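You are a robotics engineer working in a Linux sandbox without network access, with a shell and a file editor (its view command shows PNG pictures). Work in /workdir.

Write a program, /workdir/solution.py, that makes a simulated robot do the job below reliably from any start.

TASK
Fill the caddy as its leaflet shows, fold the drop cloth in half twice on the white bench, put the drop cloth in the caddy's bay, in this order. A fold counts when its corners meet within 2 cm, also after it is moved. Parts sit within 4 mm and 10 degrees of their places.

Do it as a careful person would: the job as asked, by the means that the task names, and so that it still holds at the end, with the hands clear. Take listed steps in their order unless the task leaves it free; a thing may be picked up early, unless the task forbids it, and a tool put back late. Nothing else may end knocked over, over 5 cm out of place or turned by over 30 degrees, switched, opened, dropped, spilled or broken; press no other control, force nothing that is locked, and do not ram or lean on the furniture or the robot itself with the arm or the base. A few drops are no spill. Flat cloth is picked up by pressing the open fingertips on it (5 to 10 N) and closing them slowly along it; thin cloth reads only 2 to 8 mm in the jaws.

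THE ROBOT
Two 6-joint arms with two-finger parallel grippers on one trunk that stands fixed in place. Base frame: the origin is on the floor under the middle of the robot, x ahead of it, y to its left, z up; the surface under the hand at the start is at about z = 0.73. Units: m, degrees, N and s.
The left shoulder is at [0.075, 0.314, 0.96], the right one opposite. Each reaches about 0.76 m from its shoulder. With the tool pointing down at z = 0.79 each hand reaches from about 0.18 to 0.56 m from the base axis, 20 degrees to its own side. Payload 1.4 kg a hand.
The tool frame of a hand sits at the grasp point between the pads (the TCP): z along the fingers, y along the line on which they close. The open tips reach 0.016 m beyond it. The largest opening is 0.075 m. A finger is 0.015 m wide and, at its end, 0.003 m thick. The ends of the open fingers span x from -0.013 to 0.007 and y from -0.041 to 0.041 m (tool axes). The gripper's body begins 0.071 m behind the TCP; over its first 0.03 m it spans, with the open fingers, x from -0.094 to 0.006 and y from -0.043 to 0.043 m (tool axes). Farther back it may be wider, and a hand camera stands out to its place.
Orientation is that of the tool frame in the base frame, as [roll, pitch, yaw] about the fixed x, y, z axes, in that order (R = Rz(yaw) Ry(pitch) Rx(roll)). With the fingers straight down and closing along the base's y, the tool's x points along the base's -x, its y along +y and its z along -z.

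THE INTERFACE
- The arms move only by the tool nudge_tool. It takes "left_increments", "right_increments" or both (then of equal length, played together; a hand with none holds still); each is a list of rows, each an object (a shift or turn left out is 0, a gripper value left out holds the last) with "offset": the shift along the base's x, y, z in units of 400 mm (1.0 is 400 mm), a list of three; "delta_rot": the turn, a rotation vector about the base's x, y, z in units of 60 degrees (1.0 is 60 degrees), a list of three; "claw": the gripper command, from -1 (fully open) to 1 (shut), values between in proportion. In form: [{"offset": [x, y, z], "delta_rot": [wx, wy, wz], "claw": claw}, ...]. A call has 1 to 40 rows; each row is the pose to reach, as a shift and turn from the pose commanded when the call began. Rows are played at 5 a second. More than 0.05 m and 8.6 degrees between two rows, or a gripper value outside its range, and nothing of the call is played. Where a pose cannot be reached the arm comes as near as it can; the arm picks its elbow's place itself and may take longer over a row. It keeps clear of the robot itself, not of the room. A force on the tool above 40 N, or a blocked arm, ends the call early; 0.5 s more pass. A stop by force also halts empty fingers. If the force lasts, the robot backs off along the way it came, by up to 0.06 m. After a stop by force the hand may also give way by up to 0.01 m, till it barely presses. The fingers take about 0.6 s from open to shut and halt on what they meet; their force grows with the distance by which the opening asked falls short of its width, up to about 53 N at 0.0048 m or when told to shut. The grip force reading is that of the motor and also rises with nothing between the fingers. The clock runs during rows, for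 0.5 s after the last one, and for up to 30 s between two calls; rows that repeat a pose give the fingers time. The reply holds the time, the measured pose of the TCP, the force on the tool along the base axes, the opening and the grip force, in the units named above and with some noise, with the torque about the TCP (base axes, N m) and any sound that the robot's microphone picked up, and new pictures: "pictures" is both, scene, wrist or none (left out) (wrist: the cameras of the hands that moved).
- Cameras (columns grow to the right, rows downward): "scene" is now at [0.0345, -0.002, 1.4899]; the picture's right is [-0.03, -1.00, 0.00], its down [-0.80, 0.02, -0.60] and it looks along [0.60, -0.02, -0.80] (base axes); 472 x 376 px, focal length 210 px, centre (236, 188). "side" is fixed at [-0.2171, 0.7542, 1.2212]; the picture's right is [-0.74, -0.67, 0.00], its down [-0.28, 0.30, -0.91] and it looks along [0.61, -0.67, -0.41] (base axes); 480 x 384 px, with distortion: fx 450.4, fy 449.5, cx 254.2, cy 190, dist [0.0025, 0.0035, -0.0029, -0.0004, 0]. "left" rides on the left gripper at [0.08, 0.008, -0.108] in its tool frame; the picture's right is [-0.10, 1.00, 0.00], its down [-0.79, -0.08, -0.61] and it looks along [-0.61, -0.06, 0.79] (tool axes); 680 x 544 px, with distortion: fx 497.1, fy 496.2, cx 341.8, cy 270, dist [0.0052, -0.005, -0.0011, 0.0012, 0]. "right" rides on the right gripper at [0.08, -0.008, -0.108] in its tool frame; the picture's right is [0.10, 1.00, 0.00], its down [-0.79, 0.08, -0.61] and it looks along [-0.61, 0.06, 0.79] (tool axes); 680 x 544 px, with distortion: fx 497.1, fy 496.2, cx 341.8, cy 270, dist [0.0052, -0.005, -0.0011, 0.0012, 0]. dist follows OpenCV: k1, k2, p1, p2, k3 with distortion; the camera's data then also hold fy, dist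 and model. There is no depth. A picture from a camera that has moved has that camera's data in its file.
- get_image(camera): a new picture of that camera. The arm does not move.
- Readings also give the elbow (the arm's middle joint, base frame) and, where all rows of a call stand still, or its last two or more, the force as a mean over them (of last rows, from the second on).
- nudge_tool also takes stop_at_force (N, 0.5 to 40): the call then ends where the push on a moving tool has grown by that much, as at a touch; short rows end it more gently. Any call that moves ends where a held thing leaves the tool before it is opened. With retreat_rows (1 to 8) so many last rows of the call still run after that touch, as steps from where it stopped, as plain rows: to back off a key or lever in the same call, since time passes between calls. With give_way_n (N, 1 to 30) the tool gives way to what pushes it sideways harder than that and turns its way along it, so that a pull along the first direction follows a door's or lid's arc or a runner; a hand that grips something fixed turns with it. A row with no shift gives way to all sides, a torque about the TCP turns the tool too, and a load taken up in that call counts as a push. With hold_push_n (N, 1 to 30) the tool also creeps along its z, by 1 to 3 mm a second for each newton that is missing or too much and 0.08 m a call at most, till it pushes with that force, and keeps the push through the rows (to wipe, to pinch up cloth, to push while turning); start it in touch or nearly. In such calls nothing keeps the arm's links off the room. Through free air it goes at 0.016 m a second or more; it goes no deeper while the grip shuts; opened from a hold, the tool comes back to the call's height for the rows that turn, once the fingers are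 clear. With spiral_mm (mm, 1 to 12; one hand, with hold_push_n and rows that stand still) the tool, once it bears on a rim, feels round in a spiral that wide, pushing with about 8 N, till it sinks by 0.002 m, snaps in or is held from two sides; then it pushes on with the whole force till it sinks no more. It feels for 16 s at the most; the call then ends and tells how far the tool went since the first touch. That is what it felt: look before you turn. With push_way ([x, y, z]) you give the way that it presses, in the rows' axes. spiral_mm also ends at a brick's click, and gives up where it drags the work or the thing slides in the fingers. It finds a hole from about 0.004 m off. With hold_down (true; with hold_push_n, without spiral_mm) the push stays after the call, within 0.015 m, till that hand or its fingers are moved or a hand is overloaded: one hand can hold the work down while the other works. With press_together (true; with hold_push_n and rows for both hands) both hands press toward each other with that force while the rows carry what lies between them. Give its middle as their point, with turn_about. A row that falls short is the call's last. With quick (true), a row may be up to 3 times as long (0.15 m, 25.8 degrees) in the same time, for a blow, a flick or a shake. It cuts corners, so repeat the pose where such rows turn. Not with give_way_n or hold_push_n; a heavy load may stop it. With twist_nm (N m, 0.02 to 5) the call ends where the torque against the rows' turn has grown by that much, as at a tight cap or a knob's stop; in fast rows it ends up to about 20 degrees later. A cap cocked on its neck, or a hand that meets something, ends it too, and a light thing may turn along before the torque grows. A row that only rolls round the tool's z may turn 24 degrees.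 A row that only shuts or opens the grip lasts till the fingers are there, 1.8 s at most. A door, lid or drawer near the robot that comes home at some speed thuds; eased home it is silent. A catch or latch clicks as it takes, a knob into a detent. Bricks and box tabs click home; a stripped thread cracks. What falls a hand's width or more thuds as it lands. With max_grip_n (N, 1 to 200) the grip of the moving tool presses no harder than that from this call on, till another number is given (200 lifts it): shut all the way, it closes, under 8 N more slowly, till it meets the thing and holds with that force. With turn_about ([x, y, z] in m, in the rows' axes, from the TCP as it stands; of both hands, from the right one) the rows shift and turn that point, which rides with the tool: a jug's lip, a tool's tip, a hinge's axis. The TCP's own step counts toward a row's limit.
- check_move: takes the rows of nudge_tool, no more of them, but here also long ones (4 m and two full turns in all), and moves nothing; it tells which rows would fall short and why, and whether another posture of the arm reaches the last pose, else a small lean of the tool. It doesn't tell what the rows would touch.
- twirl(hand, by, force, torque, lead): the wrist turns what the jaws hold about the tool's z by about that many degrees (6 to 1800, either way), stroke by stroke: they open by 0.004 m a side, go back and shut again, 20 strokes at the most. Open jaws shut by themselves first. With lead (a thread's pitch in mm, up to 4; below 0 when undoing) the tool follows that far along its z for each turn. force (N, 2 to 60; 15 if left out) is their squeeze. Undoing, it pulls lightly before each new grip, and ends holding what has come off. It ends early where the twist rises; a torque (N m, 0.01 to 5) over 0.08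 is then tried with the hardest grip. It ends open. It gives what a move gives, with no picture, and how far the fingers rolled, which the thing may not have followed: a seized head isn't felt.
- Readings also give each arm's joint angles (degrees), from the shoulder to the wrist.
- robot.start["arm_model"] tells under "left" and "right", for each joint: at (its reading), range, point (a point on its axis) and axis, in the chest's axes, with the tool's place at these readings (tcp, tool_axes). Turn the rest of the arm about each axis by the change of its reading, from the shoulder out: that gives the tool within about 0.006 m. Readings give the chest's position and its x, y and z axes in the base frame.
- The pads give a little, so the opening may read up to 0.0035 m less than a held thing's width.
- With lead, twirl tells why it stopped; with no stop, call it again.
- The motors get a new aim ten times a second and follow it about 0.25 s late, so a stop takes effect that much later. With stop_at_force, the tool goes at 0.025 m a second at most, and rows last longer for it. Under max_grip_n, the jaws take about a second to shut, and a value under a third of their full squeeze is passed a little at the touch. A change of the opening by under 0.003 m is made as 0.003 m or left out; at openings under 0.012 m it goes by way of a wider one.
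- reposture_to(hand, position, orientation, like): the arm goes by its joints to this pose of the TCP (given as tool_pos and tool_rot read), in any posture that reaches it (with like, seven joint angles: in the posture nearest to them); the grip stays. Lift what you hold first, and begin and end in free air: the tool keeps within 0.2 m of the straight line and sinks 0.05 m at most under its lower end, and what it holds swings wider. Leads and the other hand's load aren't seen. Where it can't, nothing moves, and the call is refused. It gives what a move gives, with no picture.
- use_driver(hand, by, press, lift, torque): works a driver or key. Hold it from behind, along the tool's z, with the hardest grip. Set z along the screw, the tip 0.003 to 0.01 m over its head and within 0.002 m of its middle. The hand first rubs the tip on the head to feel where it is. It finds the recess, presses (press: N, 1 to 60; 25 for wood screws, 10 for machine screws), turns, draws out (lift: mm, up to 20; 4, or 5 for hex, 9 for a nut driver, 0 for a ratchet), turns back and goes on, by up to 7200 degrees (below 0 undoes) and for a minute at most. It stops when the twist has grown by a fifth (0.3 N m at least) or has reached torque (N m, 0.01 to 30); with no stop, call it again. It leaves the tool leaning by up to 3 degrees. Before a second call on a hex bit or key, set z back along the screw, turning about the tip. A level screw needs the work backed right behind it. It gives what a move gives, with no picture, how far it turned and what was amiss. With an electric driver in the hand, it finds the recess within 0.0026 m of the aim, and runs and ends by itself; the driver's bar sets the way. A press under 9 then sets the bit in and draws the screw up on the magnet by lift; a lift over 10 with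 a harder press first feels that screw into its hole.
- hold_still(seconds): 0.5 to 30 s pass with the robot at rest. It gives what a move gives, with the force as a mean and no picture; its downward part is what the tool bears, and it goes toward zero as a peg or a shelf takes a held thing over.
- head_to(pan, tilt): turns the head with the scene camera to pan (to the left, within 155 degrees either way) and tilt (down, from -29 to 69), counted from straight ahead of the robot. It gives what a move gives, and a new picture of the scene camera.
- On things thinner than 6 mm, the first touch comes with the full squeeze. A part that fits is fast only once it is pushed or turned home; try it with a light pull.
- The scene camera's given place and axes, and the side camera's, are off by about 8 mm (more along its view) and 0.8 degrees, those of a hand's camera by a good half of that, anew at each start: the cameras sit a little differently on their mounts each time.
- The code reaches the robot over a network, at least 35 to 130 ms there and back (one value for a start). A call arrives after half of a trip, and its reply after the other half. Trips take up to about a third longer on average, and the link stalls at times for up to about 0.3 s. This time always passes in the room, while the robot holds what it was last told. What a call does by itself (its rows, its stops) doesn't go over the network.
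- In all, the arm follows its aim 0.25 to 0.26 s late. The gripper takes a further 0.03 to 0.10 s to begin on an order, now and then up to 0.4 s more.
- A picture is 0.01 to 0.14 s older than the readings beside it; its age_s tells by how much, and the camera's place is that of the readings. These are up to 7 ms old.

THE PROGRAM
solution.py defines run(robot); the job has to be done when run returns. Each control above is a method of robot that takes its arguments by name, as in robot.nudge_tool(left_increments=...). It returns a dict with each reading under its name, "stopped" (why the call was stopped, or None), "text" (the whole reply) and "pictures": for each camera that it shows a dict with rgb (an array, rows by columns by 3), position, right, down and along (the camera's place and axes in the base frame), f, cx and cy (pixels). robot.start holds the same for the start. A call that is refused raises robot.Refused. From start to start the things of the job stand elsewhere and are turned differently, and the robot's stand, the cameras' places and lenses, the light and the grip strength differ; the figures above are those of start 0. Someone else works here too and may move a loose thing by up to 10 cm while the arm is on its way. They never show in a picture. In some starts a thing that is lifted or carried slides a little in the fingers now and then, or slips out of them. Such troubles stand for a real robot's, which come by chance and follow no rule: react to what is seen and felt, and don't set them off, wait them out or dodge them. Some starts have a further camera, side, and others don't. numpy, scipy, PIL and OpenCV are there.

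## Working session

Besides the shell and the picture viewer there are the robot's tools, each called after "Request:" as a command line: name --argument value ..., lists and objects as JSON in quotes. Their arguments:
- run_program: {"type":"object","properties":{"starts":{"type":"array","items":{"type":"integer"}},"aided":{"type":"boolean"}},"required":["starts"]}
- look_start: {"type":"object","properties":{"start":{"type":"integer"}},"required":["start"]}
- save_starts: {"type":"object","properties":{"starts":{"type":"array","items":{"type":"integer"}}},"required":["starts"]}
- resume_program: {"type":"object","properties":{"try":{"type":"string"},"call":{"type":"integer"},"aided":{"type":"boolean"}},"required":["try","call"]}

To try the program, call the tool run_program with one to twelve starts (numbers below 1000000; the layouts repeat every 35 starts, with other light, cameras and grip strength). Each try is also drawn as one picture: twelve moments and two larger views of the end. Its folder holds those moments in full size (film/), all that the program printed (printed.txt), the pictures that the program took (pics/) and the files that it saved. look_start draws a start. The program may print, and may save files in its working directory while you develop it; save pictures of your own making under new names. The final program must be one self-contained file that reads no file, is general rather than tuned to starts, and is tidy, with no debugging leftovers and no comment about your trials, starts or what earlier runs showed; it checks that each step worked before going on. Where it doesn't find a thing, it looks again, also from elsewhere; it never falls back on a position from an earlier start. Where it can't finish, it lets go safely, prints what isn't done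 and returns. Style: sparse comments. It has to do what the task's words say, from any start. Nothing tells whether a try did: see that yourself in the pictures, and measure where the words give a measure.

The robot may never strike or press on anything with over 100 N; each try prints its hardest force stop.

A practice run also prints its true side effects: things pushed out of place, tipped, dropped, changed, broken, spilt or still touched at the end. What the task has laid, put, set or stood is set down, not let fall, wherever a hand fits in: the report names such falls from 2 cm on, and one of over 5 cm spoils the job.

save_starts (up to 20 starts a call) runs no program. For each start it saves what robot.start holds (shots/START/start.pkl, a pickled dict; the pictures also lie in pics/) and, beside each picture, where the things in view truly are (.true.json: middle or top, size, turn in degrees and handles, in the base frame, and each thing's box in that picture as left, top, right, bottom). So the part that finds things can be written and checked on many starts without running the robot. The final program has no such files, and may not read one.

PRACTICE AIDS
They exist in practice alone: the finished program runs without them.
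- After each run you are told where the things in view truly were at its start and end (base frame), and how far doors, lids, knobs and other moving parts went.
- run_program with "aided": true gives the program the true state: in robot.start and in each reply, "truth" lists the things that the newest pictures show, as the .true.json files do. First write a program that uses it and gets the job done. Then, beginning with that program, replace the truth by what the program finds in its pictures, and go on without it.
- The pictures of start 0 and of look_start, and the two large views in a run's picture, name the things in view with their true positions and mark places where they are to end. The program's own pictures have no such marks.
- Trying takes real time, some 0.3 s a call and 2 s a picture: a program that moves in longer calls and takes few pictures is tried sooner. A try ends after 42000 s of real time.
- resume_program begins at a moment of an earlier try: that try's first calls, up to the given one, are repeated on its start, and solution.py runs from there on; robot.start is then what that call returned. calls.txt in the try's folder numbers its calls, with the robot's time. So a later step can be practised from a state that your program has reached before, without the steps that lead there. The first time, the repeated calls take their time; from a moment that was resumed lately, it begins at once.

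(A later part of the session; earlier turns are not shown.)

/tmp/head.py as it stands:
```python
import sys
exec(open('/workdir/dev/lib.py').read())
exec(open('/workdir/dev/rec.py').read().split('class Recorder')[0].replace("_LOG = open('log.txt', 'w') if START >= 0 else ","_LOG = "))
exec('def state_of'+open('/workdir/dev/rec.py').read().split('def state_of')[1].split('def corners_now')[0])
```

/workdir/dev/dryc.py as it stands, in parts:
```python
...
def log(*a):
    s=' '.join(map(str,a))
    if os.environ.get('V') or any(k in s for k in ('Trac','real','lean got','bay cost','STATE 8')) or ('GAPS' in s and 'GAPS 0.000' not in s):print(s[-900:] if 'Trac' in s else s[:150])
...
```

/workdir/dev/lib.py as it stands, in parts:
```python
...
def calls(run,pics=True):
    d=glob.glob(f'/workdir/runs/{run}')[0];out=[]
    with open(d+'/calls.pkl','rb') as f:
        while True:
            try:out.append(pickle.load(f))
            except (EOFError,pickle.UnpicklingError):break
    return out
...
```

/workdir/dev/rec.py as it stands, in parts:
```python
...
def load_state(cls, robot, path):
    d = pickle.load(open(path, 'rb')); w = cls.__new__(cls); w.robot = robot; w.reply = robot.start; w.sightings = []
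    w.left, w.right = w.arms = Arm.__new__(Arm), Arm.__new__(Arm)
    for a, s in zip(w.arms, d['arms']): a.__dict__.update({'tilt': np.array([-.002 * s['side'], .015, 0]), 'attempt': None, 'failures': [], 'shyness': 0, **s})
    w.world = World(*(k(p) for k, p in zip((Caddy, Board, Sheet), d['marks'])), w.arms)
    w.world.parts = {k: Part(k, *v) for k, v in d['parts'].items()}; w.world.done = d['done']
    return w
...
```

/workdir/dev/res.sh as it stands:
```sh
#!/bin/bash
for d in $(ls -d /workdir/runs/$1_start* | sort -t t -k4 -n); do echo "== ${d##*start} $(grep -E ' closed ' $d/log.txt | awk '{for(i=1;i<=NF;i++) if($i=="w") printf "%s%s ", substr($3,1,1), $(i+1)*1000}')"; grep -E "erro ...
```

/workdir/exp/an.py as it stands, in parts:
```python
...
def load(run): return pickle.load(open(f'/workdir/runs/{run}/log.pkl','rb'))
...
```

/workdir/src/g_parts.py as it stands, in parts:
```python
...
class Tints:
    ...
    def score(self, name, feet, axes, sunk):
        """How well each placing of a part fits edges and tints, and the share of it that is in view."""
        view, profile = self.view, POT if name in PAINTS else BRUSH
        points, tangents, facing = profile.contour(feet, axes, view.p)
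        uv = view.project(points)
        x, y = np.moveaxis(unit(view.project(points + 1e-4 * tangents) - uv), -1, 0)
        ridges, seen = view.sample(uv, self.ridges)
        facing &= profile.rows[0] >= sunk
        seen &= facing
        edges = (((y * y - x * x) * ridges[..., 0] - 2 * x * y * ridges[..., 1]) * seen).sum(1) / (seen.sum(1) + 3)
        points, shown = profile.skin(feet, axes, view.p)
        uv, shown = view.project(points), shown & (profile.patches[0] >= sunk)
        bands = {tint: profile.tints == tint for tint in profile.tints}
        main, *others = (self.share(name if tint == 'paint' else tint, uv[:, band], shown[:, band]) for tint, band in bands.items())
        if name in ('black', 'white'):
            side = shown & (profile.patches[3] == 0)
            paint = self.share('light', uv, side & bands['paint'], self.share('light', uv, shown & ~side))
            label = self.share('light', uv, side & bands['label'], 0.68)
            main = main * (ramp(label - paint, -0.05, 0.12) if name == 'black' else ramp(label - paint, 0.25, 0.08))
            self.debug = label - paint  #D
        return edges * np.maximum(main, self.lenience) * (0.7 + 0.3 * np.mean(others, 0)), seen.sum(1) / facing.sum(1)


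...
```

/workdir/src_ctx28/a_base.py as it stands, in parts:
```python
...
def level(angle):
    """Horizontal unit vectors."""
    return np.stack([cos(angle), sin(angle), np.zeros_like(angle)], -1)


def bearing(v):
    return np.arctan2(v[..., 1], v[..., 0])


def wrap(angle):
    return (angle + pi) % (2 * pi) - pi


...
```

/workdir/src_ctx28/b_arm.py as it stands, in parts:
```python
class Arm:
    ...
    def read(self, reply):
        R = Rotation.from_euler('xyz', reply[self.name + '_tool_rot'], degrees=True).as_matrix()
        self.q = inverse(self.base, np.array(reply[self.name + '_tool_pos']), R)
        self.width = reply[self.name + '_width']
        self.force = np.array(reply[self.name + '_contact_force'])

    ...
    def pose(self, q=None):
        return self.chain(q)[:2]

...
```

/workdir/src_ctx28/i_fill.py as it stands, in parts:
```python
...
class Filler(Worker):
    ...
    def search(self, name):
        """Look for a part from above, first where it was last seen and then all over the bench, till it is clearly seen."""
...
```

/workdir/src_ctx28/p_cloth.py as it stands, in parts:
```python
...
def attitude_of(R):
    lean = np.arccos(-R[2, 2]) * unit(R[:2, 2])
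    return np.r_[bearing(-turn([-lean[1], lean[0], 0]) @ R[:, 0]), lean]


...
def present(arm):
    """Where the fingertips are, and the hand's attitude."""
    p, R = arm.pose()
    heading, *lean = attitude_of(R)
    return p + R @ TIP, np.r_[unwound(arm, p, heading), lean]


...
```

View /tmp/s.png

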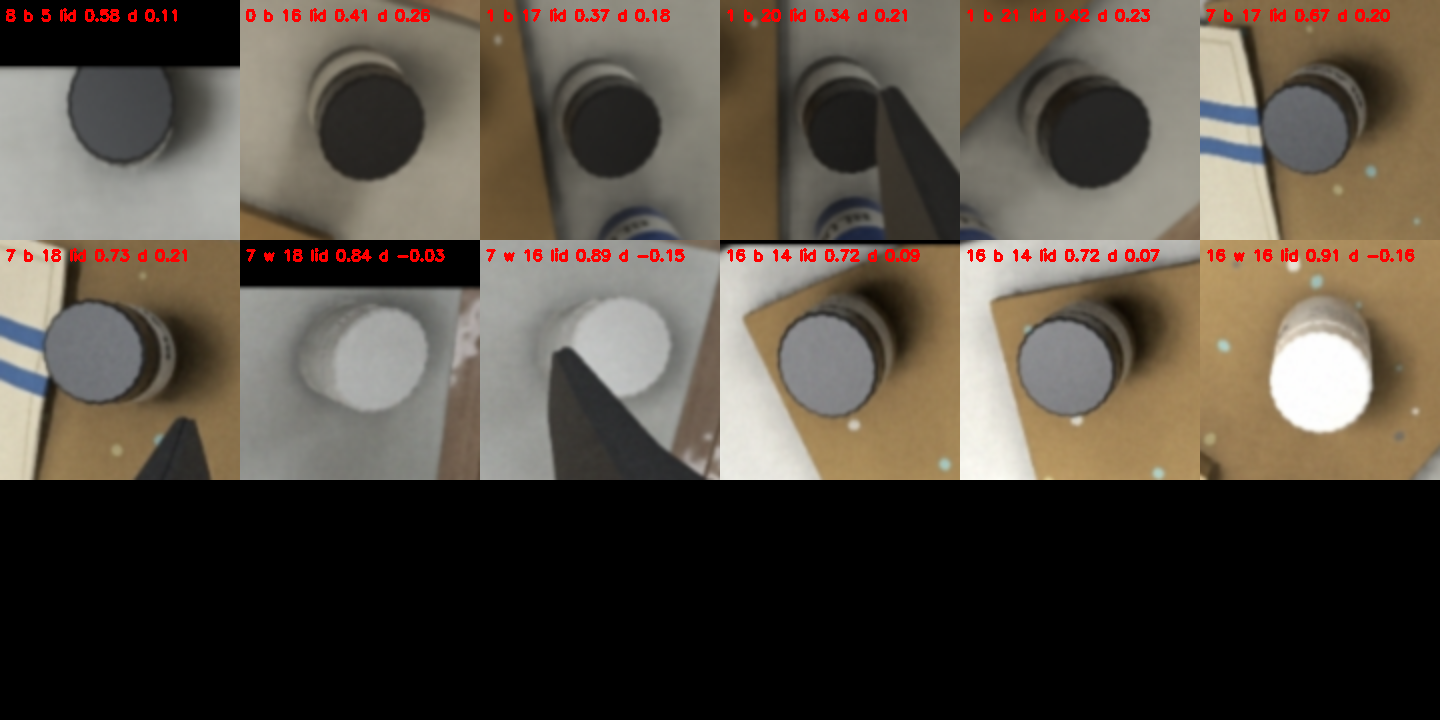

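```bash
cd /workdir; sed -i "s/side & bands\['label'\], 0.68)/side \& bands['label'], 0.8)/" src/g_parts.py; grep -n "0.8)" src/g_parts.py | head -3; for s in 19 7 2 5; do echo "-- $s"; sed -n '/^FILLED/,$p' runs/036_start$s/log.txt | sed '/located Half/q' | grep -v "GAPS 0.00[0-3]\|sidle" | sed 's/pitch//' | cut -c1-210; done
```

```text
140:            label = self.share('light', uv, side & bands['label'], 0.8)
255:                key=lambda fit: fit.score / (1 + (norm(fit.middle - guess.middle) / 0.018) ** 2))
-- 19
FILLED real 2918 sim 878 9
state filled after call 349
   follow Sheet [-7. -3. 17.] 0.72 0.71
   >> 352 t892 located Sheet [0.4603 0.0288 0.0264] share 0.68 [[4.2,2.3],[1.1,-0.3],[-1.7,9.3],[-14.6,12.1]] 
   GAPS SITE 0.345 0.050 -50 cost 1.00
   GAPS tips score 22 fitting 18 of 32
   >> 360 t906 set l seen [1.0,-4.2,1.2] read [-0.1,0.1,2.1] F 10 w 41.8
   GAPS tips score 21 fitting 20 of 32
   >> 367 t914 set l seen [0.8,0.1,1.7] read [0.4,2.9,2.0] F 8 w 41.8
   GAPS tips score 24 fitting 18 of 32
   >> 372 t920 set r seen [2.6,2.2,1.4] read [0.5,0.3,-0.5] F 10 w 41.8
   GAPS tips score 24 fitting 16 of 32
   >> 379 t927 set r seen [0.6,-0.9,2.2] read [-2.5,-1.4,-0.4] F 10 w 42.1
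380 closed left p [0.457  0.1637 0.7471]  15.2 F [-0.3  0.4  9.2] w 0.0022 g 58.4 stop None
380 closed right p [ 0.4622 -0.1029  0.745 ]  7.3 F [-1.9 -0.8  9.3] w 0.0022 g 57.7 stop None
   >> 382 t934 pinched w [2.2,2.2] moved [[2,-9],[22,-10],[-20,3],[-25,3]]
   >> 385 t940 carried 3 w [2.2,2.2] 316 [[-7,138,-10],[6,-158,-4],[6,-136,-7],[-5,156,22]] z 24
   STATE 8 [259, 6, 6, 10, -1, 0, 9, 11]
   STATE 12 [263, 4, -2, 8, -14, 3, 7, 30]
   >> 389 t952 carried 12 w [2.2,2.2] 324 [[95,101,1],[-133,-91,0],[-111,-79,0],[149,69,0]] z 1
   >> 394 t965 located Half [ 0.3482  0.0557 -0.8772] share 0.88 [[3.0,0.3],[5.7,-2.2],[10.2,22.4],[61.8,22.1]] xo,e [31.7,23.2]
-- 7
FILLED real 2200 sim 673 9
state filled after call 253
   follow Sheet [  0.   7. -17.] 0.84 0.84
   >> 256 t686 located Sheet [ 0.4266  0.0598 -0.0337] share 0.93 [[1.0,-4.4],[0.0,-0.3],[-1.6,0.6],[-2.7,-3.5]] 
   GAPS SITE 0.330 0.080 -50 cost 1.30
   GAPS tips score 23 fitting 25 of 32
   >> 263 t698 set l seen [2.7,-2.3,0.8] read [1.5,-0.3,0.4] F 9 w 41.9
   GAPS tips score 23 fitting 24 of 32
   >> 270 t705 set l seen [-0.2,-1.8,2.0] read [-1.2,0.6,0.3] F 9 w 41.9
   GAPS tips score 37 fitting 35 of 46
   >> 275 t710 set r seen [0.1,3.2,2.5] read [1.0,-0.0,2.5] F 9 w 41.6
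   GAPS tips score 33 fitting 27 of 44
   >> 282 t717 set r seen [3.5,-0.4,2.3] read [1.8,-4.1,2.3] F 10 w 41.6
   GAPS tips score 35 fitting 25 of 44
   >> 288 t723 set r seen [3.7,0.7,1.8] read [0.9,-3.2,2.2] F 10 w 41.6
   GAPS tips score 34 fitting 26 of 46
   >> 295 t730 set r seen [1.0,1.2,1.9] read [-2.0,-2.1,2.5] F 9 w 41.6
296 closed left p [0.429  0.1928 0.7455]  15.1 F [ 1.2 -1.2  9.5] w 0.0022 g 58.1 stop None
296 closed right p [ 0.4202 -0.0749  0.7477]  15.2 F [-1.4 -0.8  8.8] w 0.0022 g 57.5 stop None
   >> 298 t736 pinched w [2.2,2.2] moved [[20,0],[19,-3],[-23,-7],[-20,1]]
   >> 301 t742 carried 3 w [2.2,2.2] 298 [[-3,150,0],[-2,-148,0],[-1,-148,-1],[6,147,0]] z 24
   STATE 8 [261, 1, 8, 4, 0, 1, 12, 11]
   STATE 12 [268, 20, 4, 8, -11, 5, 5, 23]
   >> 305 t753 carried 12 w [2.2,2.2] 302 [[109,100,0],[-118,-94,2],[-113,-95,0],[122,89,0]] z 1
   >> 310 t765 located Half [ 0.3288  0.0796 -0.8671] share 0.88 [[0.3,1.5],[2.6,-2.2],[7.9,1.1],[17.0,4.5]] xo,e [11.1,3.2]
-- 2
FILLED real 2962 sim 878 9
state filled after call 311
   follow Sheet [3. 7. 0.] 0.57 0.57
   >> 314 t892 located Sheet [0.4486 0.0363 0.0031] share 0.60 [[1.6,-3.8],[47.8,-2.3],[-4.2,-1.1],[-0.4,-5.5]] 
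   GAPS SITE 0.345 0.060 -50 cost 1.05
   GAPS tips score 27 fitting 30 of 32
   >> 320 t903 set l seen [-1.6,-0.2,1.5] read [-0.1,-1.1,1.4] F 12 w 42.3
   GAPS tips score 28 fitting 24 of 32
   >> 326 t910 set l seen [-2.5,-0.5,0.7] read [3.1,-1.5,1.5] F 9 w 42.3
   GAPS tips score 26 fitting 30 of 32
   >> 333 t917 set l seen [-2.8,-0.8,1.7] read [1.8,0.1,2.0] F 9 w 42.3
   GAPS tips score 27 fitting 31 of 32
   >> 338 t923 set l seen [0.1,-1.3,1.6] read [5.0,0.8,2.0] F 10 w 42.3
   GAPS tips score 20 fitting 15 of 44
   >> 342 t927 set r seen [1.7,-0.8,1.8] read [0.2,-0.5,-0.3] F 9 w 42.0
   GAPS tips score 20 fitting 16 of 44
   >> 349 t935 set r seen [1.3,0.3,1.6] read [-0.3,0.7,-0.3] F 9 w 42.0
   GAPS tips score 20 fitting 19 of 47
   >> 356 t942 set r seen [-2.1,-1.2,1.9] read [-3.5,-0.6,-0.3] F 8 w 42.0
   GAPS tips score 21 fitting 18 of 47
   >> 363 t950 set r seen [-0.7,0.4,1.9] read [-2.5,1.2,-0.3] F 10 w 42.0
364 closed left p [0.4517 0.1697 0.7471]  15.1 F [ 1.3 -0.8 10.9] w 0.0022 g 57.2 stop None
364 closed right p [ 0.4474 -0.095   0.745 ]  14.9 F [-0.8 -0.4  8.8] w 0.0022 g 56.9 stop None
   >> 366 t955 pinched w [2.2,2.2] moved [[20,14],[-27,9],[-18,-3],[-18,5]]
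   >> 369 t960 carried 3 w [2.2,2.2] 299 [[0,151,-2],[-10,-147,1],[4,-148,0],[6,145,-1]] z 24
   STATE 8 [261, 1, 10, 8, 0, 2, 14, 13]
   STATE 12 [264, 13, 3, 9, -17, 2, 13, 35]
   >> 373 t972 carried 12 w [2.2,2.2] 302 [[124,86,1],[-124,-79,1],[-124,-85,0],[124,78,-1]] z 1
   >> 378 t984 located Half [ 0.3731  0.0692 -0.9845] share 0.86 [[5.8,4.1],[6.6,-0.2],[11.6,-3.5],[12.5,-0.3]] xo,e [5.8,-3.9]
-- 5
FILLED real 2362 sim 729 9
state filled after call 291
   follow Sheet [ 7. -4. 17.] 0.53 0.53
   >> 294 t743 located Sheet [0.4518 0.1157 0.0332] share 0.48 [[41.8,8.3],[0.8,20.2],[-3.8,-0.9],[1.7,-1.2]] 
   GAPS SITE 0.345 0.060 -50 cost 1.00
   GAPS tips score 17 fitting 17 of 32
   >> 302 t756 set l seen [-0.9,-3.6,1.6] read [1.7,2.1,2.0] F 9 w 42.2
   GAPS tips score 17 fitting 16 of 32
   >> 309 t763 set l seen [0.0,-3.2,1.5] read [2.9,3.1,1.7] F 11 w 42.2
   GAPS tips score 17 fitting 16 of 32
   >> 316 t771 set l seen [-1.1,-1.0,1.4] read [1.6,5.2,1.4] F 8 w 42.2
   GAPS tips score 30 fitting 25 of 48
   >> 320 t776 set r seen [2.3,3.9,1.5] read [0.8,-0.9,-0.9] F 8 w 41.6
   GAPS tips score 30 fitting 23 of 49
   >> 327 t783 set r seen [-2.0,-2.1,1.9] read [-3.9,-3.9,-1.0] F 8 w 41.9
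   GAPS tips score 30 fitting 22 of 49
   >> 334 t790 set r seen [-0.7,-1.0,2.2] read [-2.5,-2.7,-1.1] F 10 w 41.9
335 closed left p [0.4524 0.2532 0.747 ]  15.1 F [ 0.6 -0.1  8.6] w 0.0023 g 51.8 stop None
335 closed right p [ 0.4542 -0.0189  0.7442]  14.9 F [ 3.8  1.8 11.2] w 0.0023 g 47.7 stop None
   >> 337 t800 pinched w [2.3,2.3] moved [[-13,-3],[21,-18],[-17,-3],[-18,1]]
   >> 340 t805 carried 3 w [2.3,2.3] 296 [[-12,147,0],[8,-148,0],[10,-146,0],[-6,147,-1]] z 26
   STATE 8 [262, 0, 10, 7, -2, 2, 16, 12]
   STATE 12 [267, 8, 2, 10, -11, 11, 18, 21]
   >> 344 t817 carried 12 w [2.3,2.3] 299 [[117,92,1],[-121,-87,2],[-118,-91,0],[122,86,-1]] z 1
   >> 349 t830 located Half [ 0.3573  0.0672 -0.9421] share 0.88 [[2.3,1.0],[5.6,-2.8],[9.8,-2.2],[8.7,1.2]] xo,e [5.3,0.4]
```

View /workdir/runs/036_start19/film.png

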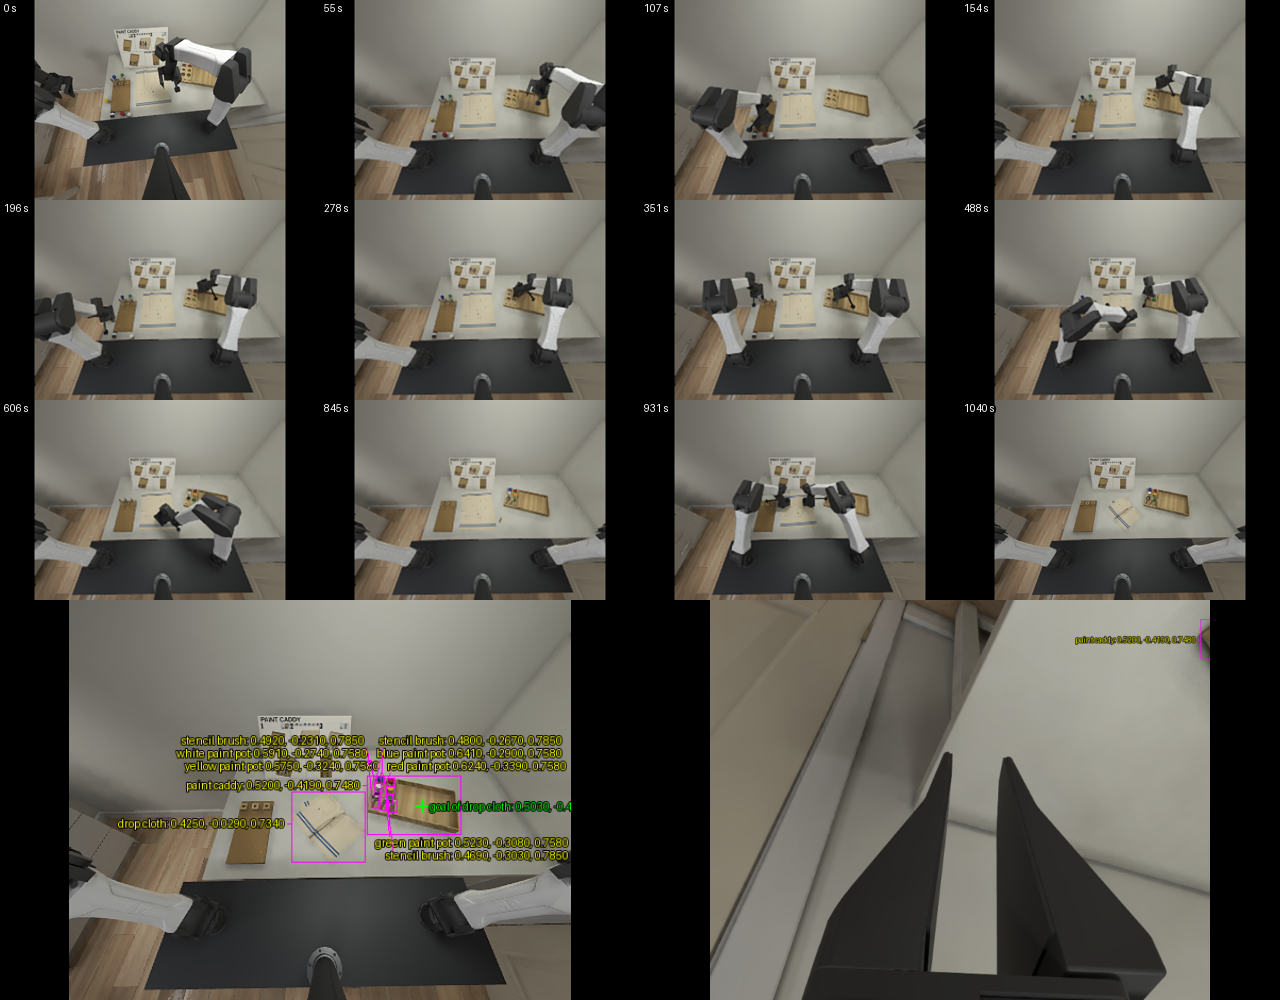

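```bash
cd /workdir; for s in 19 2 5; do echo "-- $s"; sed '/^FILLED/,$d' runs/036_start$s/log.txt | grep -E "MOVE|NOPLAN|TROUBLE|DROPPED|Trouble:|grasp miss.*False" | sed 's/worth [0-9.]*//; s/MOVE //; s/  */ /g' | tr '\n' ';'; echo; python - <<E
import json
for t in json.load(open('/workdir/shots/$s/pics/000_scene.true.json'))['things']:
    if 'pot' in t['name'] or 'board' in t['name']: print(t['name'][:5], t.get('centre'), t.get('tilt'), t.get('yaw'),end='; ')
    if 'cloth' in t['name']: print(t['own_corners'],end='; ')
print()
E
done
```

```text
-- 19
red left pitch -20 [0.33 0. 0.731] t 74;red right pitch 35 [ 0.6266 -0.3391 0.736 ] t 129;yellow left pitch 25 [0.33 0. 0.731] t 188;yellow right pitch 35 [ 0.5761 -0.3277 0.736 ] t 215;green left pitch 25 [0.33 0. 0.731] t 280;green right pitch 25 [ 0.5269 -0.3116 0.736 ] t 308;blue left pitch 25 [0.33 0. 0.731] t 345;blue left pitch 25 [0.33 0. 0.731] t 354;blue left pitch 25 [0.33 0. 0.731] t 360;blue left pitch 25 [0.33 0. 0.731] t 366;blue left pitch 25 [0.33 0. 0.731] t 372;blue left pitch 25 [0.33 0. 0.731] t 378;blue left pitch 25 [0.33 0. 0.731] t 384;blue left pitch 25 [0.33 0. 0.731] t 389;blue left pitch 25 [0.33 0. 0.731] t 395;white right pitch 45 [ 0.5917 -0.2746 0.736 ] t 401;black left pitch -113 [0.3124 0.0587 0.746 ] t 462;black left pitch 45 [0.33 0. 0.731] t 488;black right pitch 25 [ 0.5425 -0.2565 0.736 ] t 521;blue left pitch 25 [0.33 0. 0.731] t 554;blue left pitch 25 [0.33 0. 0.731] t 562;blue left pitch 25 [0.33 0. 0.731] t 568;blue right pitch 40 [ 0.6419 -0.29 0.736 ] t 594;2 left pitch 35 [ 0.33 -0.15 0.73] t 664;2 right pitch 25 [ 0.4966 -0.2291 0.736 ] t 703;1 left pitch 30 [ 0.33 -0.15 0.73] t 740;1 right pitch 20 [ 0.4829 -0.2683 0.736 ] t 772;0 left pitch 30 [ 0.33 -0.15 0.73] t 807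;0 right pitch 20 [ 0.4718 -0.3026 0.736 ] t 838;
red p [0.223, 0.27, 0.752] 0 121.0; yello [0.344, 0.401, 0.752] 0 54.0; green [0.578, 0.287, 0.752] 0 -173.0; blue  [0.567, 0.359, 0.752] 0 11.0; white [0.211, 0.216, 0.752] 0 163.0; black [0.228, 0.353, 0.745] 90 -90.0; [[0.257, 0.173, 0.731], [0.265, -0.122, 0.731], [0.661, -0.112, 0.731], [0.655, 0.178, 0.731]]; brown [0.395, 0.3, 0.745] 0 -90.0; 
-- 2
NOPLAN red;red left pitch 120 [0.3124 0.0903 0.746 ] t 102;red left pitch 120 [0.3124 0.0903 0.746 ] t 116;NOPLAN red;red left pitch 120 [0.3124 0.0903 0.746 ] t 135;red left pitch 120 [0.3124 0.0903 0.746 ] t 150;red left pitch 120 [0.3124 0.0903 0.746 ] t 165;red left pitch 120 [0.3124 0.0903 0.746 ] t 180;red left pitch 120 [0.3124 0.0903 0.746 ] t 197;NOPLAN red;yellow left pitch 25 [0.33 0. 0.731] t 214;yellow right pitch 25 [ 0.4283 -0.359 0.736 ] t 240;green left pitch 45 [0.33 0. 0.731] t 278;green right pitch 25 [ 0.4417 -0.4094 0.736 ] t 307;blue left pitch 25 [0.33 0. 0.731] t 347;blue right pitch 25 [ 0.3622 -0.3253 0.736 ] t 384;white left pitch 30 [0.33 0. 0.731] t 425;white right pitch 25 [ 0.375 -0.3746 0.736 ] t 462;black left pitch 30 [0.33 0. 0.731] t 503;black right pitch 25 [ 0.3912 -0.4241 0.736 ] t 531;red left pitch 120 [0.3124 0.0903 0.746 ] t 562;red right pitch 45 [ 0.4103 -0.3099 0.736 ] t 615;TROUBLE the right hand did not get to the red pot;red right pitch 53 [0.33 0. 0.731] t 632;red right pitch 25 [ 0.4103 -0.3099 0.736 ] t 659;0 left pitch 35 [ 0.33 -0.1375 0.73 ] t 684;0 right pitch 25 [ 0.4689 -0.457 0.736 ] t 712;1 left pitch 35 [ 0.33 -0.1375 0.73 ] t 746;1 right pitch 35 [ 0.4364 -0.4706 0.736 ] t 774;2 left pitch 35 [ 0.33 -0.1375 0.73 ] t 809;2 right pitch 35 [ 0.3986 -0.4818 0.736 ] t 836;
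red p [0.638, 0.333, 0.745] 90 95.0; yello [0.51, 0.31, 0.764] 0 71.0; green [0.354, 0.388, 0.745] 90 7.0; blue  [0.295, 0.261, 0.752] 0 -104.0; white [0.542, 0.205, 0.752] 0 -159.0; black [0.552, 0.422, 0.752] 0 22.0; [[0.245, 0.177, 0.731], [0.247, -0.118, 0.731], [0.643, -0.116, 0.731], [0.643, 0.175, 0.731]]; brown [0.459, 0.288, 0.745] 0 -84.0; 
-- 5
red left pitch 25 [ 0.33 -0.0625 0.73 ] t 72;red right pitch 45 [ 0.6145 -0.2664 0.736 ] t 122;yellow left pitch 25 [ 0.33 -0.0625 0.73 ] t 168;yellow right pitch 30 [ 0.5627 -0.2604 0.736 ] t 194;green left pitch 120 [0.3124 0.0587 0.746 ] t 237;green left pitch 45 [ 0.33 -0.0625 0.73 ] t 267;green right pitch 25 [ 0.5126 -0.2436 0.736 ] t 297;blue left pitch 25 [ 0.33 -0.0625 0.73 ] t 332;blue right pitch 35 [ 0.6262 -0.2167 0.736 ] t 357;DROPPED blue;blue right pitch 40 [ 0.6262 -0.2167 0.736 ] t 377;white left pitch 25 [ 0.33 -0.0625 0.73 ] t 403;white left pitch 25 [ 0.33 -0.0625 0.73 ] t 417;white right pitch 30 [ 0.5771 -0.201 0.736 ] t 442;black left pitch 25 [ 0.33 -0.0625 0.73 ] t 474;black right pitch 25 [ 0.5257 -0.1885 0.736 ] t 506;2 left pitch 25 [ 0.33 -0.05 0.73] t 539;2 right pitch 25 [ 0.475 -0.1649 0.736 ] t 566;1 left pitch 25 [ 0.33 -0.05 0.73] t 595;1 right pitch 35 [ 0.4662 -0.2032 0.736 ] t 628;0 left pitch 30 [ 0.33 -0.05 0.73] t 659;0 right pitch 35 [ 0.4562 -0.2395 0.736 ] t 688;
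red p [0.387, 0.524, 0.752] 0 116.0; yello [0.31, 0.499, 0.752] 0 -164.0; green [0.612, 0.471, 0.745] 90 -72.0; blue  [0.448, 0.435, 0.764] 0 38.0; white [0.331, 0.28, 0.753] 6 -127.0; black [0.325, 0.405, 0.764] 0 84.0; [[0.245, 0.277, 0.731], [0.247, -0.018, 0.731], [0.643, -0.016, 0.731], [0.643, 0.275, 0.731]]; brown [0.433, 0.375, 0.745] 0 -87.0; 
```

```bash
cd /workdir; for r in 036_start13 036_start18 036_start1 036_start3 036_start5 036_start15 035_start0 035_start4 035_start10; do echo "-- $r"; sed -n '/located Half/,$p' runs/$r/log.txt | grep -E "located|carried|bench|again|corners|BAY|cost" | grep -v SITE | sed 's/   >> [0-9]* t[0-9]* //; s/  */ /g' | cut -c1-170; done
```

```text
-- 036_start13
located Half [ 0.3208 0.1745 -0.813 ] share 0.88 [[2.9,2.7],[4.2,-1.4],[9.2,-2.0],[11.4,1.5]] xo,e [6.7,-0.9]
carried 3 w [3.2,2.0] 37 [[12,16,2],[-13,-11,1],[-12,-11,-3],[13,6,-2]] z 19
carried 12 w [3.0,2.0] 16 [[-2,9,-2],[-4,-1,4],[-1,-6,2],[7,-3,-2]] z 1
bench w [36.0,24.0] 15 [[-2,9,-2],[-4,0,3],[-1,-5,2],[8,-3,-2]] z 1
again w [3.2,24.0] 15 [[-1,9,-2],[-4,0,3],[-2,-5,2],[8,-3,-2]] z 1
located Quarter [ 0.3369 0.0497 -0.1883] share 0.92 [[4.1,9.6],[2.9,0.2],[5.8,-4.4],[15.2,-0.5]] 15
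corners 0 w [3.0,4.0] 25 [[23,14,-11],[26,-7,-21],[31,-8,-19],[30,-6,-7]]
 GAPS cost 0.92
carried 3 w [24.3,4.0] 18 [[0,9,0],[2,-5,7],[-2,-8,1],[0,5,-8]] z 292
carried 11 w [24.3,4.0] 20 [[3,-10,-6],[-3,1,9],[-1,5,7],[1,4,-8]] z 35
BAY 21 [[-70,99,7],[-73,85,13],[-77,79,12],[-73,85,8]]
located Quarter [ 0.548 -0.41 1.985] share 0.96 [[-8.6,1.7],[3.4,-5.8],[7.7,-11.0],[3.4,-5.8]] 21
-- 036_start18
located Half [ 0.3941 0.0317 -1.013 ] share 0.88 [[3.4,0.8],[5.2,-1.9],[13.2,-2.2],[11.4,0.5]] xo,e [8.1,-0.3]
carried 3 w [6.6,2.1] 17 [[5,10,3],[-7,-2,2],[-1,-6,-1],[2,-1,-3]] z 10
carried 12 w [3.3,1.8] 21 [[-3,13,-2],[-5,-2,3],[2,-5,1],[5,-6,-2]] z 1
bench w [35.7,24.0] 22 [[-4,14,-2],[-5,-2,3],[3,-5,1],[6,-6,-2]] z 1
again w [4.8,24.0] 22 [[-4,14,-2],[-5,-1,3],[3,-6,1],[6,-7,-2]] z 1
located Quarter [ 0.3308 0.0037 -0.1154] share 0.88 [[1.6,18.0],[2.3,3.0],[10.7,-0.1],[13.8,-0.7]] 22
corners 0 w [4.5,4.8] 24 [[26,18,-15],[28,-3,-24],[33,-4,-18],[36,-2,-11]]
 GAPS cost 0.83
carried 3 w [24.0,4.8] 16 [[-4,8,0],[4,-4,7],[2,-4,0],[-3,1,-7]] z 300
carried 11 w [24.0,4.8] 18 [[1,8,-6],[6,-2,8],[-1,-4,3],[-5,-2,-5]] z 54
BAY 21 [[62,-108,7],[61,-92,13],[67,-88,12],[68,-88,8]]
located Quarter [ 0.4919 -0.3714 4.8811] share 0.99 [[-15.1,-1.3],[0.5,-5.0],[2.3,-12.4],[2.2,-13.4]] 21
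-- 036_start1
located Half [ 0.3115 -0.0049 -0.9217] share 0.84 [[2.4,2.0],[4.8,-1.8],[6.2,-1.6],[7.4,2.0]] xo,e [3.2,0.1]
carried 3 w [2.9,1.9] 40 [[15,15,0],[-13,-12,2],[-13,-10,-2],[11,8,-1]] z 18
carried 12 w [2.6,1.9] 12 [[-1,7,-3],[0,-2,3],[-1,-4,2],[3,-2,-2]] z 1
bench w [36.5,23.7] 12 [[0,7,-3],[0,-2,3],[-2,-4,2],[3,-2,-2]] z 1
again w [2.6,23.7] 12 [[0,7,-3],[-2,-2,3],[-2,-4,2],[3,-2,-2]] z 1
located Quarter [ 0.3435 -0.0486 -0.1164] share 0.83 [[2.6,11.0],[1.7,1.8],[1.9,-0.2],[6.7,2.4]] 12
corners 0 w [2.6,4.5] 27 [[17,16,-10],[21,-8,-17],[28,-8,-18],[30,-4,-8]]
 GAPS cost 0.51
carried 3 w [23.4,4.5] 22 [[-3,12,-2],[5,-3,5],[0,-9,3],[-1,-1,-7]] z 297
carried 11 w [23.4,4.5] 23 [[12,-1,-7],[-3,-2,8],[-8,2,6],[-1,2,-7]] z 21
BAY 13 [[-61,75,7],[-66,76,13],[-72,70,12],[-66,70,8]]
located Quarter [ 0.5206 -0.3139 3.6514] share 0.67 [[11.7,0.7],[9.2,-3.6],[12.1,-10.9],[15.0,-5.7]] 13
-- 036_start3
located Half [ 0.4096 0.0615 -1.3125] share 0.88 [[3.2,2.4],[6.2,-0.5],[19.0,-2.9],[13.1,0.7]] xo,e [11.4,-2.1]
carried 3 w [6.0,2.6] 16 [[7,5,1],[-8,2,4],[-3,-3,-1],[4,-3,-2]] z 12
carried 12 w [3.4,2.6] 15 [[0,9,-2],[-5,-1,4],[1,-5,2],[3,-4,-2]] z 1
bench w [35.6,23.7] 15 [[0,9,-2],[-6,-1,4],[1,-5,2],[4,-3,-2]] z 1
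again w [4.4,23.7] 15 [[0,9,-2],[-5,0,4],[2,-5,2],[4,-3,-2]] z 1
located Quarter [ 0.3429 -0.0033 -0.2263] share 0.89 [[5.4,10.0],[2.5,0.1],[10.4,-3.3],[11.9,-0.9]] 15
corners 0 w [4.2,4.7] 20 [[35,9,-10],[30,-6,-21],[38,-5,-14],[36,-1,-8]]
 GAPS cost 0.79
carried 3 w [24.2,4.7] 21 [[-2,9,-2],[4,-7,10],[0,-6,-2],[-3,4,-6]] z 292
carried 11 w [24.2,4.7] 28 [[-7,2,-10],[4,3,16],[5,-5,5],[-1,1,-10]] z 11
BAY 12 [[-67,75,7],[-67,80,12],[-70,73,10],[-68,69,8]]
located Quarter [ 0.3254 -0.3636 0.1693] share 0.83 [[10.1,-6.9],[5.3,-5.1],[10.5,-10.1],[15.6,-10.0]] 12
-- 036_start5
located Half [ 0.3573 0.0672 -0.9421] share 0.88 [[2.3,1.0],[5.6,-2.8],[9.8,-2.2],[8.7,1.2]] xo,e [5.3,0.4]
carried 3 w [4.0,2.0] 56 [[23,20,5],[-24,-10,5],[-18,-16,-6],[19,6,-4]] z 22
carried 12 w [3.6,2.0] 23 [[-2,15,-2],[-4,-3,3],[-2,-8,1],[7,-3,-2]] z 1
bench w [35.6,23.8] 25 [[-2,16,-2],[-4,-4,3],[-1,-9,1],[8,-3,-2]] z 1
again w [3.0,23.8] 25 [[-2,16,-2],[-4,-5,3],[-1,-9,1],[8,-3,-2]] z 1
located Quarter [ 0.3598 -0.0321 -0.209 ] share 0.88 [[1.4,25.8],[3.5,4.8],[7.3,1.5],[14.9,9.1]] 25
corners 0 w [3.0,4.3] 29 [[10,18,-5],[16,0,-21],[30,0,-17],[22,3,-6]]
 GAPS cost 0.80
carried 3 w [23.8,4.3] 26 [[-4,15,-4],[3,-4,11],[-2,-11,-1],[3,0,-7]] z 300
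carried 11 w [23.8,4.3] 24 [[0,6,-10],[8,-1,12],[-7,-2,6],[-1,-2,-7]] z 32
BAY 16 [[42,-105,18],[42,-98,20],[52,-92,18],[44,-91,12]]
located Quarter [ 0.495 -0.2994 4.6151] share 0.89 [[-3.1,-6.4],[4.1,-7.8],[8.0,-18.5],[10.3,-10.3]] 16
-- 036_start15
located Half [ 0.3607 0.0531 -0.9432] share 0.87 [[3.0,0.5],[5.0,-3.0],[10.8,-3.4],[11.0,-0.4]] xo,e [6.9,-0.6]
carried 3 w [5.7,2.7] 24 [[8,7,-1],[-13,-2,5],[-2,-5,-1],[6,-1,-2]] z 14
carried 12 w [3.4,2.7] 16 [[0,5,-3],[-9,2,2],[2,-5,1],[7,-2,-2]] z 1
bench w [36.1,23.6] 15 [[0,6,-3],[-8,2,2],[1,-5,1],[6,-2,-2]] z 1
again w [3.0,23.6] 15 [[1,5,-3],[-8,1,2],[1,-5,1],[6,-2,-2]] z 1
located Quarter [ 0.3511 -0.005 -0.2049] share 0.92 [[9.6,6.7],[1.6,0.9],[11.7,-3.1],[16.0,0.9]] 15
corners 0 w [3.0,4.6] 18 [[38,8,-10],[35,-6,-21],[41,-9,-14],[36,-1,-8]]
 GAPS cost 0.39
carried 3 w [23.9,4.6] 21 [[-1,10,-1],[0,-9,9],[-1,-5,-2],[1,4,-6]] z 296
carried 11 w [23.9,4.6] 25 [[0,7,-7],[1,-4,15],[-2,-3,0],[2,1,-6]] z 11
BAY 11 [[-74,67,7],[-77,71,12],[-79,64,12],[-76,61,8]]
located Quarter [ 0.341 -0.2545 -1.0091] share 0.64 [[20.6,-55.8],[15.9,-57.7],[22.7,-61.9],[26.5,-59.5]] 11
-- 035_start0
located Half [ 0.4405 0.1302 -1.0512] share 0.87 [[3.4,2.9],[3.3,0.2],[9.0,-2.0],[5.1,1.9]] xo,e [3.7,-1.6]
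carried 3 w [3.0,1.9] 25 [[12,8,1],[-8,-8,2],[-10,-4,0],[6,3,-2]] z 12
carried 12 w [3.0,1.9] 15 [[0,9,-3],[2,-2,3],[-3,-5,2],[0,-3,-3]] z 1
bench w [36.5,23.8] 14 [[0,9,-3],[2,-2,3],[-3,-4,2],[0,-3,-2]] z 1
again w [3.2,23.8] 15 [[0,9,-3],[2,-2,3],[-3,-5,2],[0,-3,-2]] z 1
located Quarter [ 0.3529 -0.0582 0.0379] share 0.77 [[-2.3,17.4],[0.2,6.3],[-4.9,3.5],[-1.8,5.4]] 15
corners 0 w [3.2,4.6] 24 [[22,14,-22],[26,-7,-27],[31,-7,-31],[33,6,-22]]
 GAPS cost 0.39
carried 3 w [24.3,4.6] 26 [[-3,15,0],[6,-5,2],[2,-10,4],[-5,1,-5]] z 314
carried 11 w [24.3,4.6] 26 [[4,12,-10],[3,-5,6],[-2,-5,9],[-6,-1,-5]] z 25
BAY 13 [[77,-78,7],[80,-79,13],[88,-77,13],[85,-75,9]]
located Quarter [ 0.4474 -0.2782 4.9397] share 0.60 [[9.0,-45.2],[7.4,-47.9],[6.5,-56.0],[9.1,-53.5]] 13
-- 035_start4
located Half [ 0.3458 0.1073 -0.8554] share 0.87 [[3.9,-1.5],[7.4,-5.2],[12.9,-3.4],[8.8,-0.5]] xo,e [5.2,1.4]
carried 3 w [3.5,2.1] 40 [[12,16,-1],[-17,-11,8],[-5,-6,-3],[10,1,-5]] z 32
carried 12 w [3.4,1.9] 14 [[3,9,-3],[-5,-1,2],[0,-4,1],[1,-3,-2]] z 1
bench w [36.0,24.0] 14 [[3,9,-3],[-4,-1,2],[0,-4,1],[2,-3,-2]] z 1
again w [3.2,24.0] 15 [[4,9,-3],[-5,-1,2],[-1,-5,1],[1,-4,-2]] z 1
located Quarter [ 0.3605 -0.0162 -0.2733] share 0.93 [[8.4,11.1],[3.3,-0.7],[8.2,-3.5],[9.9,-2.0]] 15
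corners 0 w [3.0,3.8] 19 [[33,7,-9],[30,-7,-22],[39,-5,-16],[38,0,-9]]
corners 0.008 w [3.0,4.8] 21 [[41,8,-14],[36,-5,-30],[47,-4,-22],[43,2,-17]]
 GAPS cost 0.83
carried 3 w [24.2,4.8] 27 [[1,10,-8],[5,-9,11],[-3,-6,2],[-3,5,-4]] z 291
carried 11 w [24.2,5.0] 36 [[5,-9,-12],[-11,7,16],[-3,8,7],[9,-7,-10]] z 23
BAY 13 [[-77,74,7],[-84,83,12],[-87,75,10],[-84,70,9]]
located Quarter [ 0.5341 -0.4536 2.3532] share 0.83 [[14.4,-5.7],[3.8,-9.2],[10.2,-14.2],[15.8,-12.8]] 13
-- 035_start10
located Half [ 0.3887 0.1035 -1.2178] share 0.87 [[2.2,-2.2],[6.2,-4.1],[9.0,-5.2],[7.5,-2.1]] xo,e [4.1,-0.5]
carried 3 w [3.8,3.0] 31 [[13,6,0],[-15,-6,2],[-3,-3,-1],[6,3,-1]] z 14
carried 12 w [3.4,3.0] 17 [[0,11,-3],[-3,-5,3],[1,-5,1],[2,0,-2]] z 1
bench w [36.5,23.9] 17 [[0,11,-3],[-3,-5,3],[1,-6,1],[2,-1,-2]] z 1
again w [4.9,23.9] 15 [[0,9,-3],[-3,-2,3],[0,-5,1],[2,-3,-2]] z 1
located Quarter [ 0.3367 -0.0305 -0.2708] share 0.92 [[2.6,12.4],[2.8,0.0],[6.3,-1.1],[7.7,1.3]] 15
corners 0 w [3.4,4.6] 25 [[33,13,-11],[28,-8,-25],[35,-4,-22],[36,0,-14]]
 GAPS cost 0.95
carried 3 w [24.3,4.6] 21 [[-2,10,-5],[4,-6,7],[1,-7,2],[-2,2,-3]] z 301
carried 11 w [24.3,4.6] 24 [[-5,-1,-10],[3,6,11],[4,-2,6],[-3,-2,-9]] z 23
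BAY 11 [[73,-72,7],[70,-79,13],[77,-72,11],[75,-70,9]]
located Quarter [ 0.3891 -0.3243 6.6035] share 0.86 [[10.5,-8.1],[4.5,-3.9],[9.2,-11.9],[11.8,-10.6]] 11
```

```bash
cd /workdir; cat dev/dryc.py; sed -n 1,200p src/d_marks.py | grep -n -A22 "^class Caddy" | head -60; cat > /tmp/l1.py <<'E'
exec(open("/tmp/head.py").read())
import pickle
# hand attitude at the end of laying in the stored runs
for s in (1,5,7,8,10,12,13,15):
    L=open(f'runs/033_start{s}/log.txt').read()
    import re
    m=re.search(r'>> (\d+) t\d+ carried 11 (.*)\n.*BAY (.*)\n(?:.*\n)*?.*located Quarter \[([^\]]*)\] share \S+ (\S+)',L)
    if not m: continue
    C=calls(f'033_start{s}');r=C[int(m[1])-1][2];w=load_state(Filler,type('R',(),{'start':None}),f'/workdir/states/s{s}.pkl');w.right.read(r)
    p,R=w.right.pose();yaw=float(m[4].split()[2]);inward=level(yaw+np.arctan2(.115,.18));c=np.array(eval(m[5]))
    print(s,'lean in %.0f side %.0f heading %.0f'%(np.degrees(np.arcsin(R[:,2]@inward)),np.degrees(np.arcsin(R[:,2]@np.cross(UP,inward))),np.degrees(wrap(attitude_of(R)[0]-bearing(inward)-pi/2))),'tip z %.0f'%(1000*(present(w.right)[0][2]-BENCH)),m[2].split('z')[1],'BAY',m[3][:30],'s',((c[0]+c[3]-c[1]-c[2])/2).round(0),'xo',((c[3]+c[2]-c[1]-c[0])/2).round(0)[0], 'c0-c2',(c[0]-c[2]).round(0))
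E
OMP_NUM_THREADS=1 python /tmp/l1.py
```

```text
# dry run of a cloth driver with an ideal robot: dryc.py driver start...
exec(open('/workdir/dev/lib.py').read());exec(open('/workdir/dev/fake.py').read());exec(open('/workdir/dev/rec.py').read())
class Recorder:
    def __new__(c,r):return r
exec(open(f'/workdir/dev/{sys.argv[1]}.py').read())
Arm.learn=lambda *a:None
follow_landmark=lambda g,*a:g
fit_landmark=lambda g,*a:(g,1.)
find_landmark=lambda g,v,r:(g,1.)
fingertips_on=lambda *a:None
_t=Fake.nudge_tool
def _n(s,**k):
    r=_t(s,**k)
    for h in('left','right'):r[h+'_width']=s.r[h+'_width']=max(.0045,r[h+'_width'])
    return r
Fake.nudge_tool=_n
Worker.picture=lambda s,a:None
def log(*a):
    s=' '.join(map(str,a))
    if os.environ.get('V') or any(k in s for k in ('Trac','real','lean got','bay cost','STATE 8')) or ('GAPS' in s and 'GAPS 0.000' not in s):print(s[-900:] if 'Trac' in s else s[:150])
def note(*a):pass
for START in map(int,sys.argv[2:]):
    print('--',START);run(Fake(START))
57:class Caddy(Landmark):
58-    TOP, RIM, FLOOR = 0.024, 0.036, 0.006
59-    HOLES = {colour: (-0.075 + 0.052 * (i % 3), -0.107 - 0.052 * (i // 3), 0.024) for i, colour in enumerate(PAINTS)}
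60-    HOLES.update({i: (0.083, -0.095 - 0.038 * i, 0.024) for i in range(3)})
61-
62-    def holes(self):
63-        return Edges.join([Edges.circle(hole, 0.01935, 48, WOOD - PAINTS[name]) if name in PAINTS else
64-                           Edges.circle(hole, 0.007, 24, WOOD - SHADE) for name, hole in self.HOLES.items()])
65-
66-    def rims(self, eye):
67-        """The upper edges of the block and of the bay's walls."""
68-        loops = [[(x, y, z) for x, y in ((-w, b), (-w, a), (w, a), (w, b), (-w, b))] for w, a, b, z in
69-                 ((0.104, -0.188, -0.078, self.TOP), (0.105, -0.078, 0.188, self.RIM), (0.1, -0.073, 0.183, self.RIM))]
70-        loops[0] = loops[0][:5 if eye[1] < -0.078 else 4]
71-        return Edges.join([Edges.line(a, b, int(norm(np.subtract(a, b)) / 0.006), 0) for loop in loops for a, b in zip(loop, loop[1:])])
72-
73-    def shape(self, eye):
74-        parts = [Edges.circle(hole, 0.01935, 20, WOOD - PAINTS[name]) if name in PAINTS else
75-                 Edges.circle(hole, 0.007, 8, WOOD - SHADE) for name, hole in self.HOLES.items()]
76-        block = box_outline(eye, (-0.104, -0.188, 0), (0.104, -0.078, self.TOP), WHITE - 0.85 * WOOD)
77-        bay = box_outline(eye, (-0.105, -0.078, 0), (0.105, 0.188, self.RIM), WHITE - 0.85 * WOOD)
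78-        return Edges.join(parts + block[:2] + block[3:] + bay[1:])
79-
1 lean in 14 side 14 heading -21 tip z 214  11 BAY 26 [[-63,82,7],[-69,84,13],[-8 s [4. 5.] xo 13.0 c0-c2 [-9. 25.]
5 lean in 30 side -6 heading 2 tip z 212  34 BAY 23 [[67,-82,7],[67,-97,13],[79 s [13. -2.] xo 4.0 c0-c2 [ 9. 10.]
7 lean in 30 side -8 heading -18 tip z 213  23 BAY 20 [[73,-74,7],[73,-82,13],[86 s [ 6. -2.] xo 6.0 c0-c2 [ 0. 13.]
8 lean in 24 side -6 heading -19 tip z 210  47 BAY 16 [[69,-85,7],[72,-84,12],[80 s [2. 1.] xo 6.0 c0-c2 [-5. 12.]
10 lean in 24 side -8 heading -21 tip z 212  50 BAY 20 [[57,-92,7],[60,-82,13],[70 s [-7.  3.] xo 3.0 c0-c2 [-10.  16.]
12 lean in 27 side -14 heading -21 tip z 212  35 BAY 13 [[70,-83,7],[66,-94,13],[76 s [ 7. -2.] xo 2.0 c0-c2 [6. 4.]
13 lean in 8 side -14 heading 22 tip z 213  32 BAY 16 [[-81,84,7],[-84,82,13],[-8 s [-1.  2.] xo 13.0 c0-c2 [-14.   8.]
15 lean in 21 side 0 heading -17 tip z 211  24 BAY 8 [[-79,80,7],[-80,79,13],[-83 s [-0.  1.] xo 4.0 c0-c2 [-4.  5.]
```

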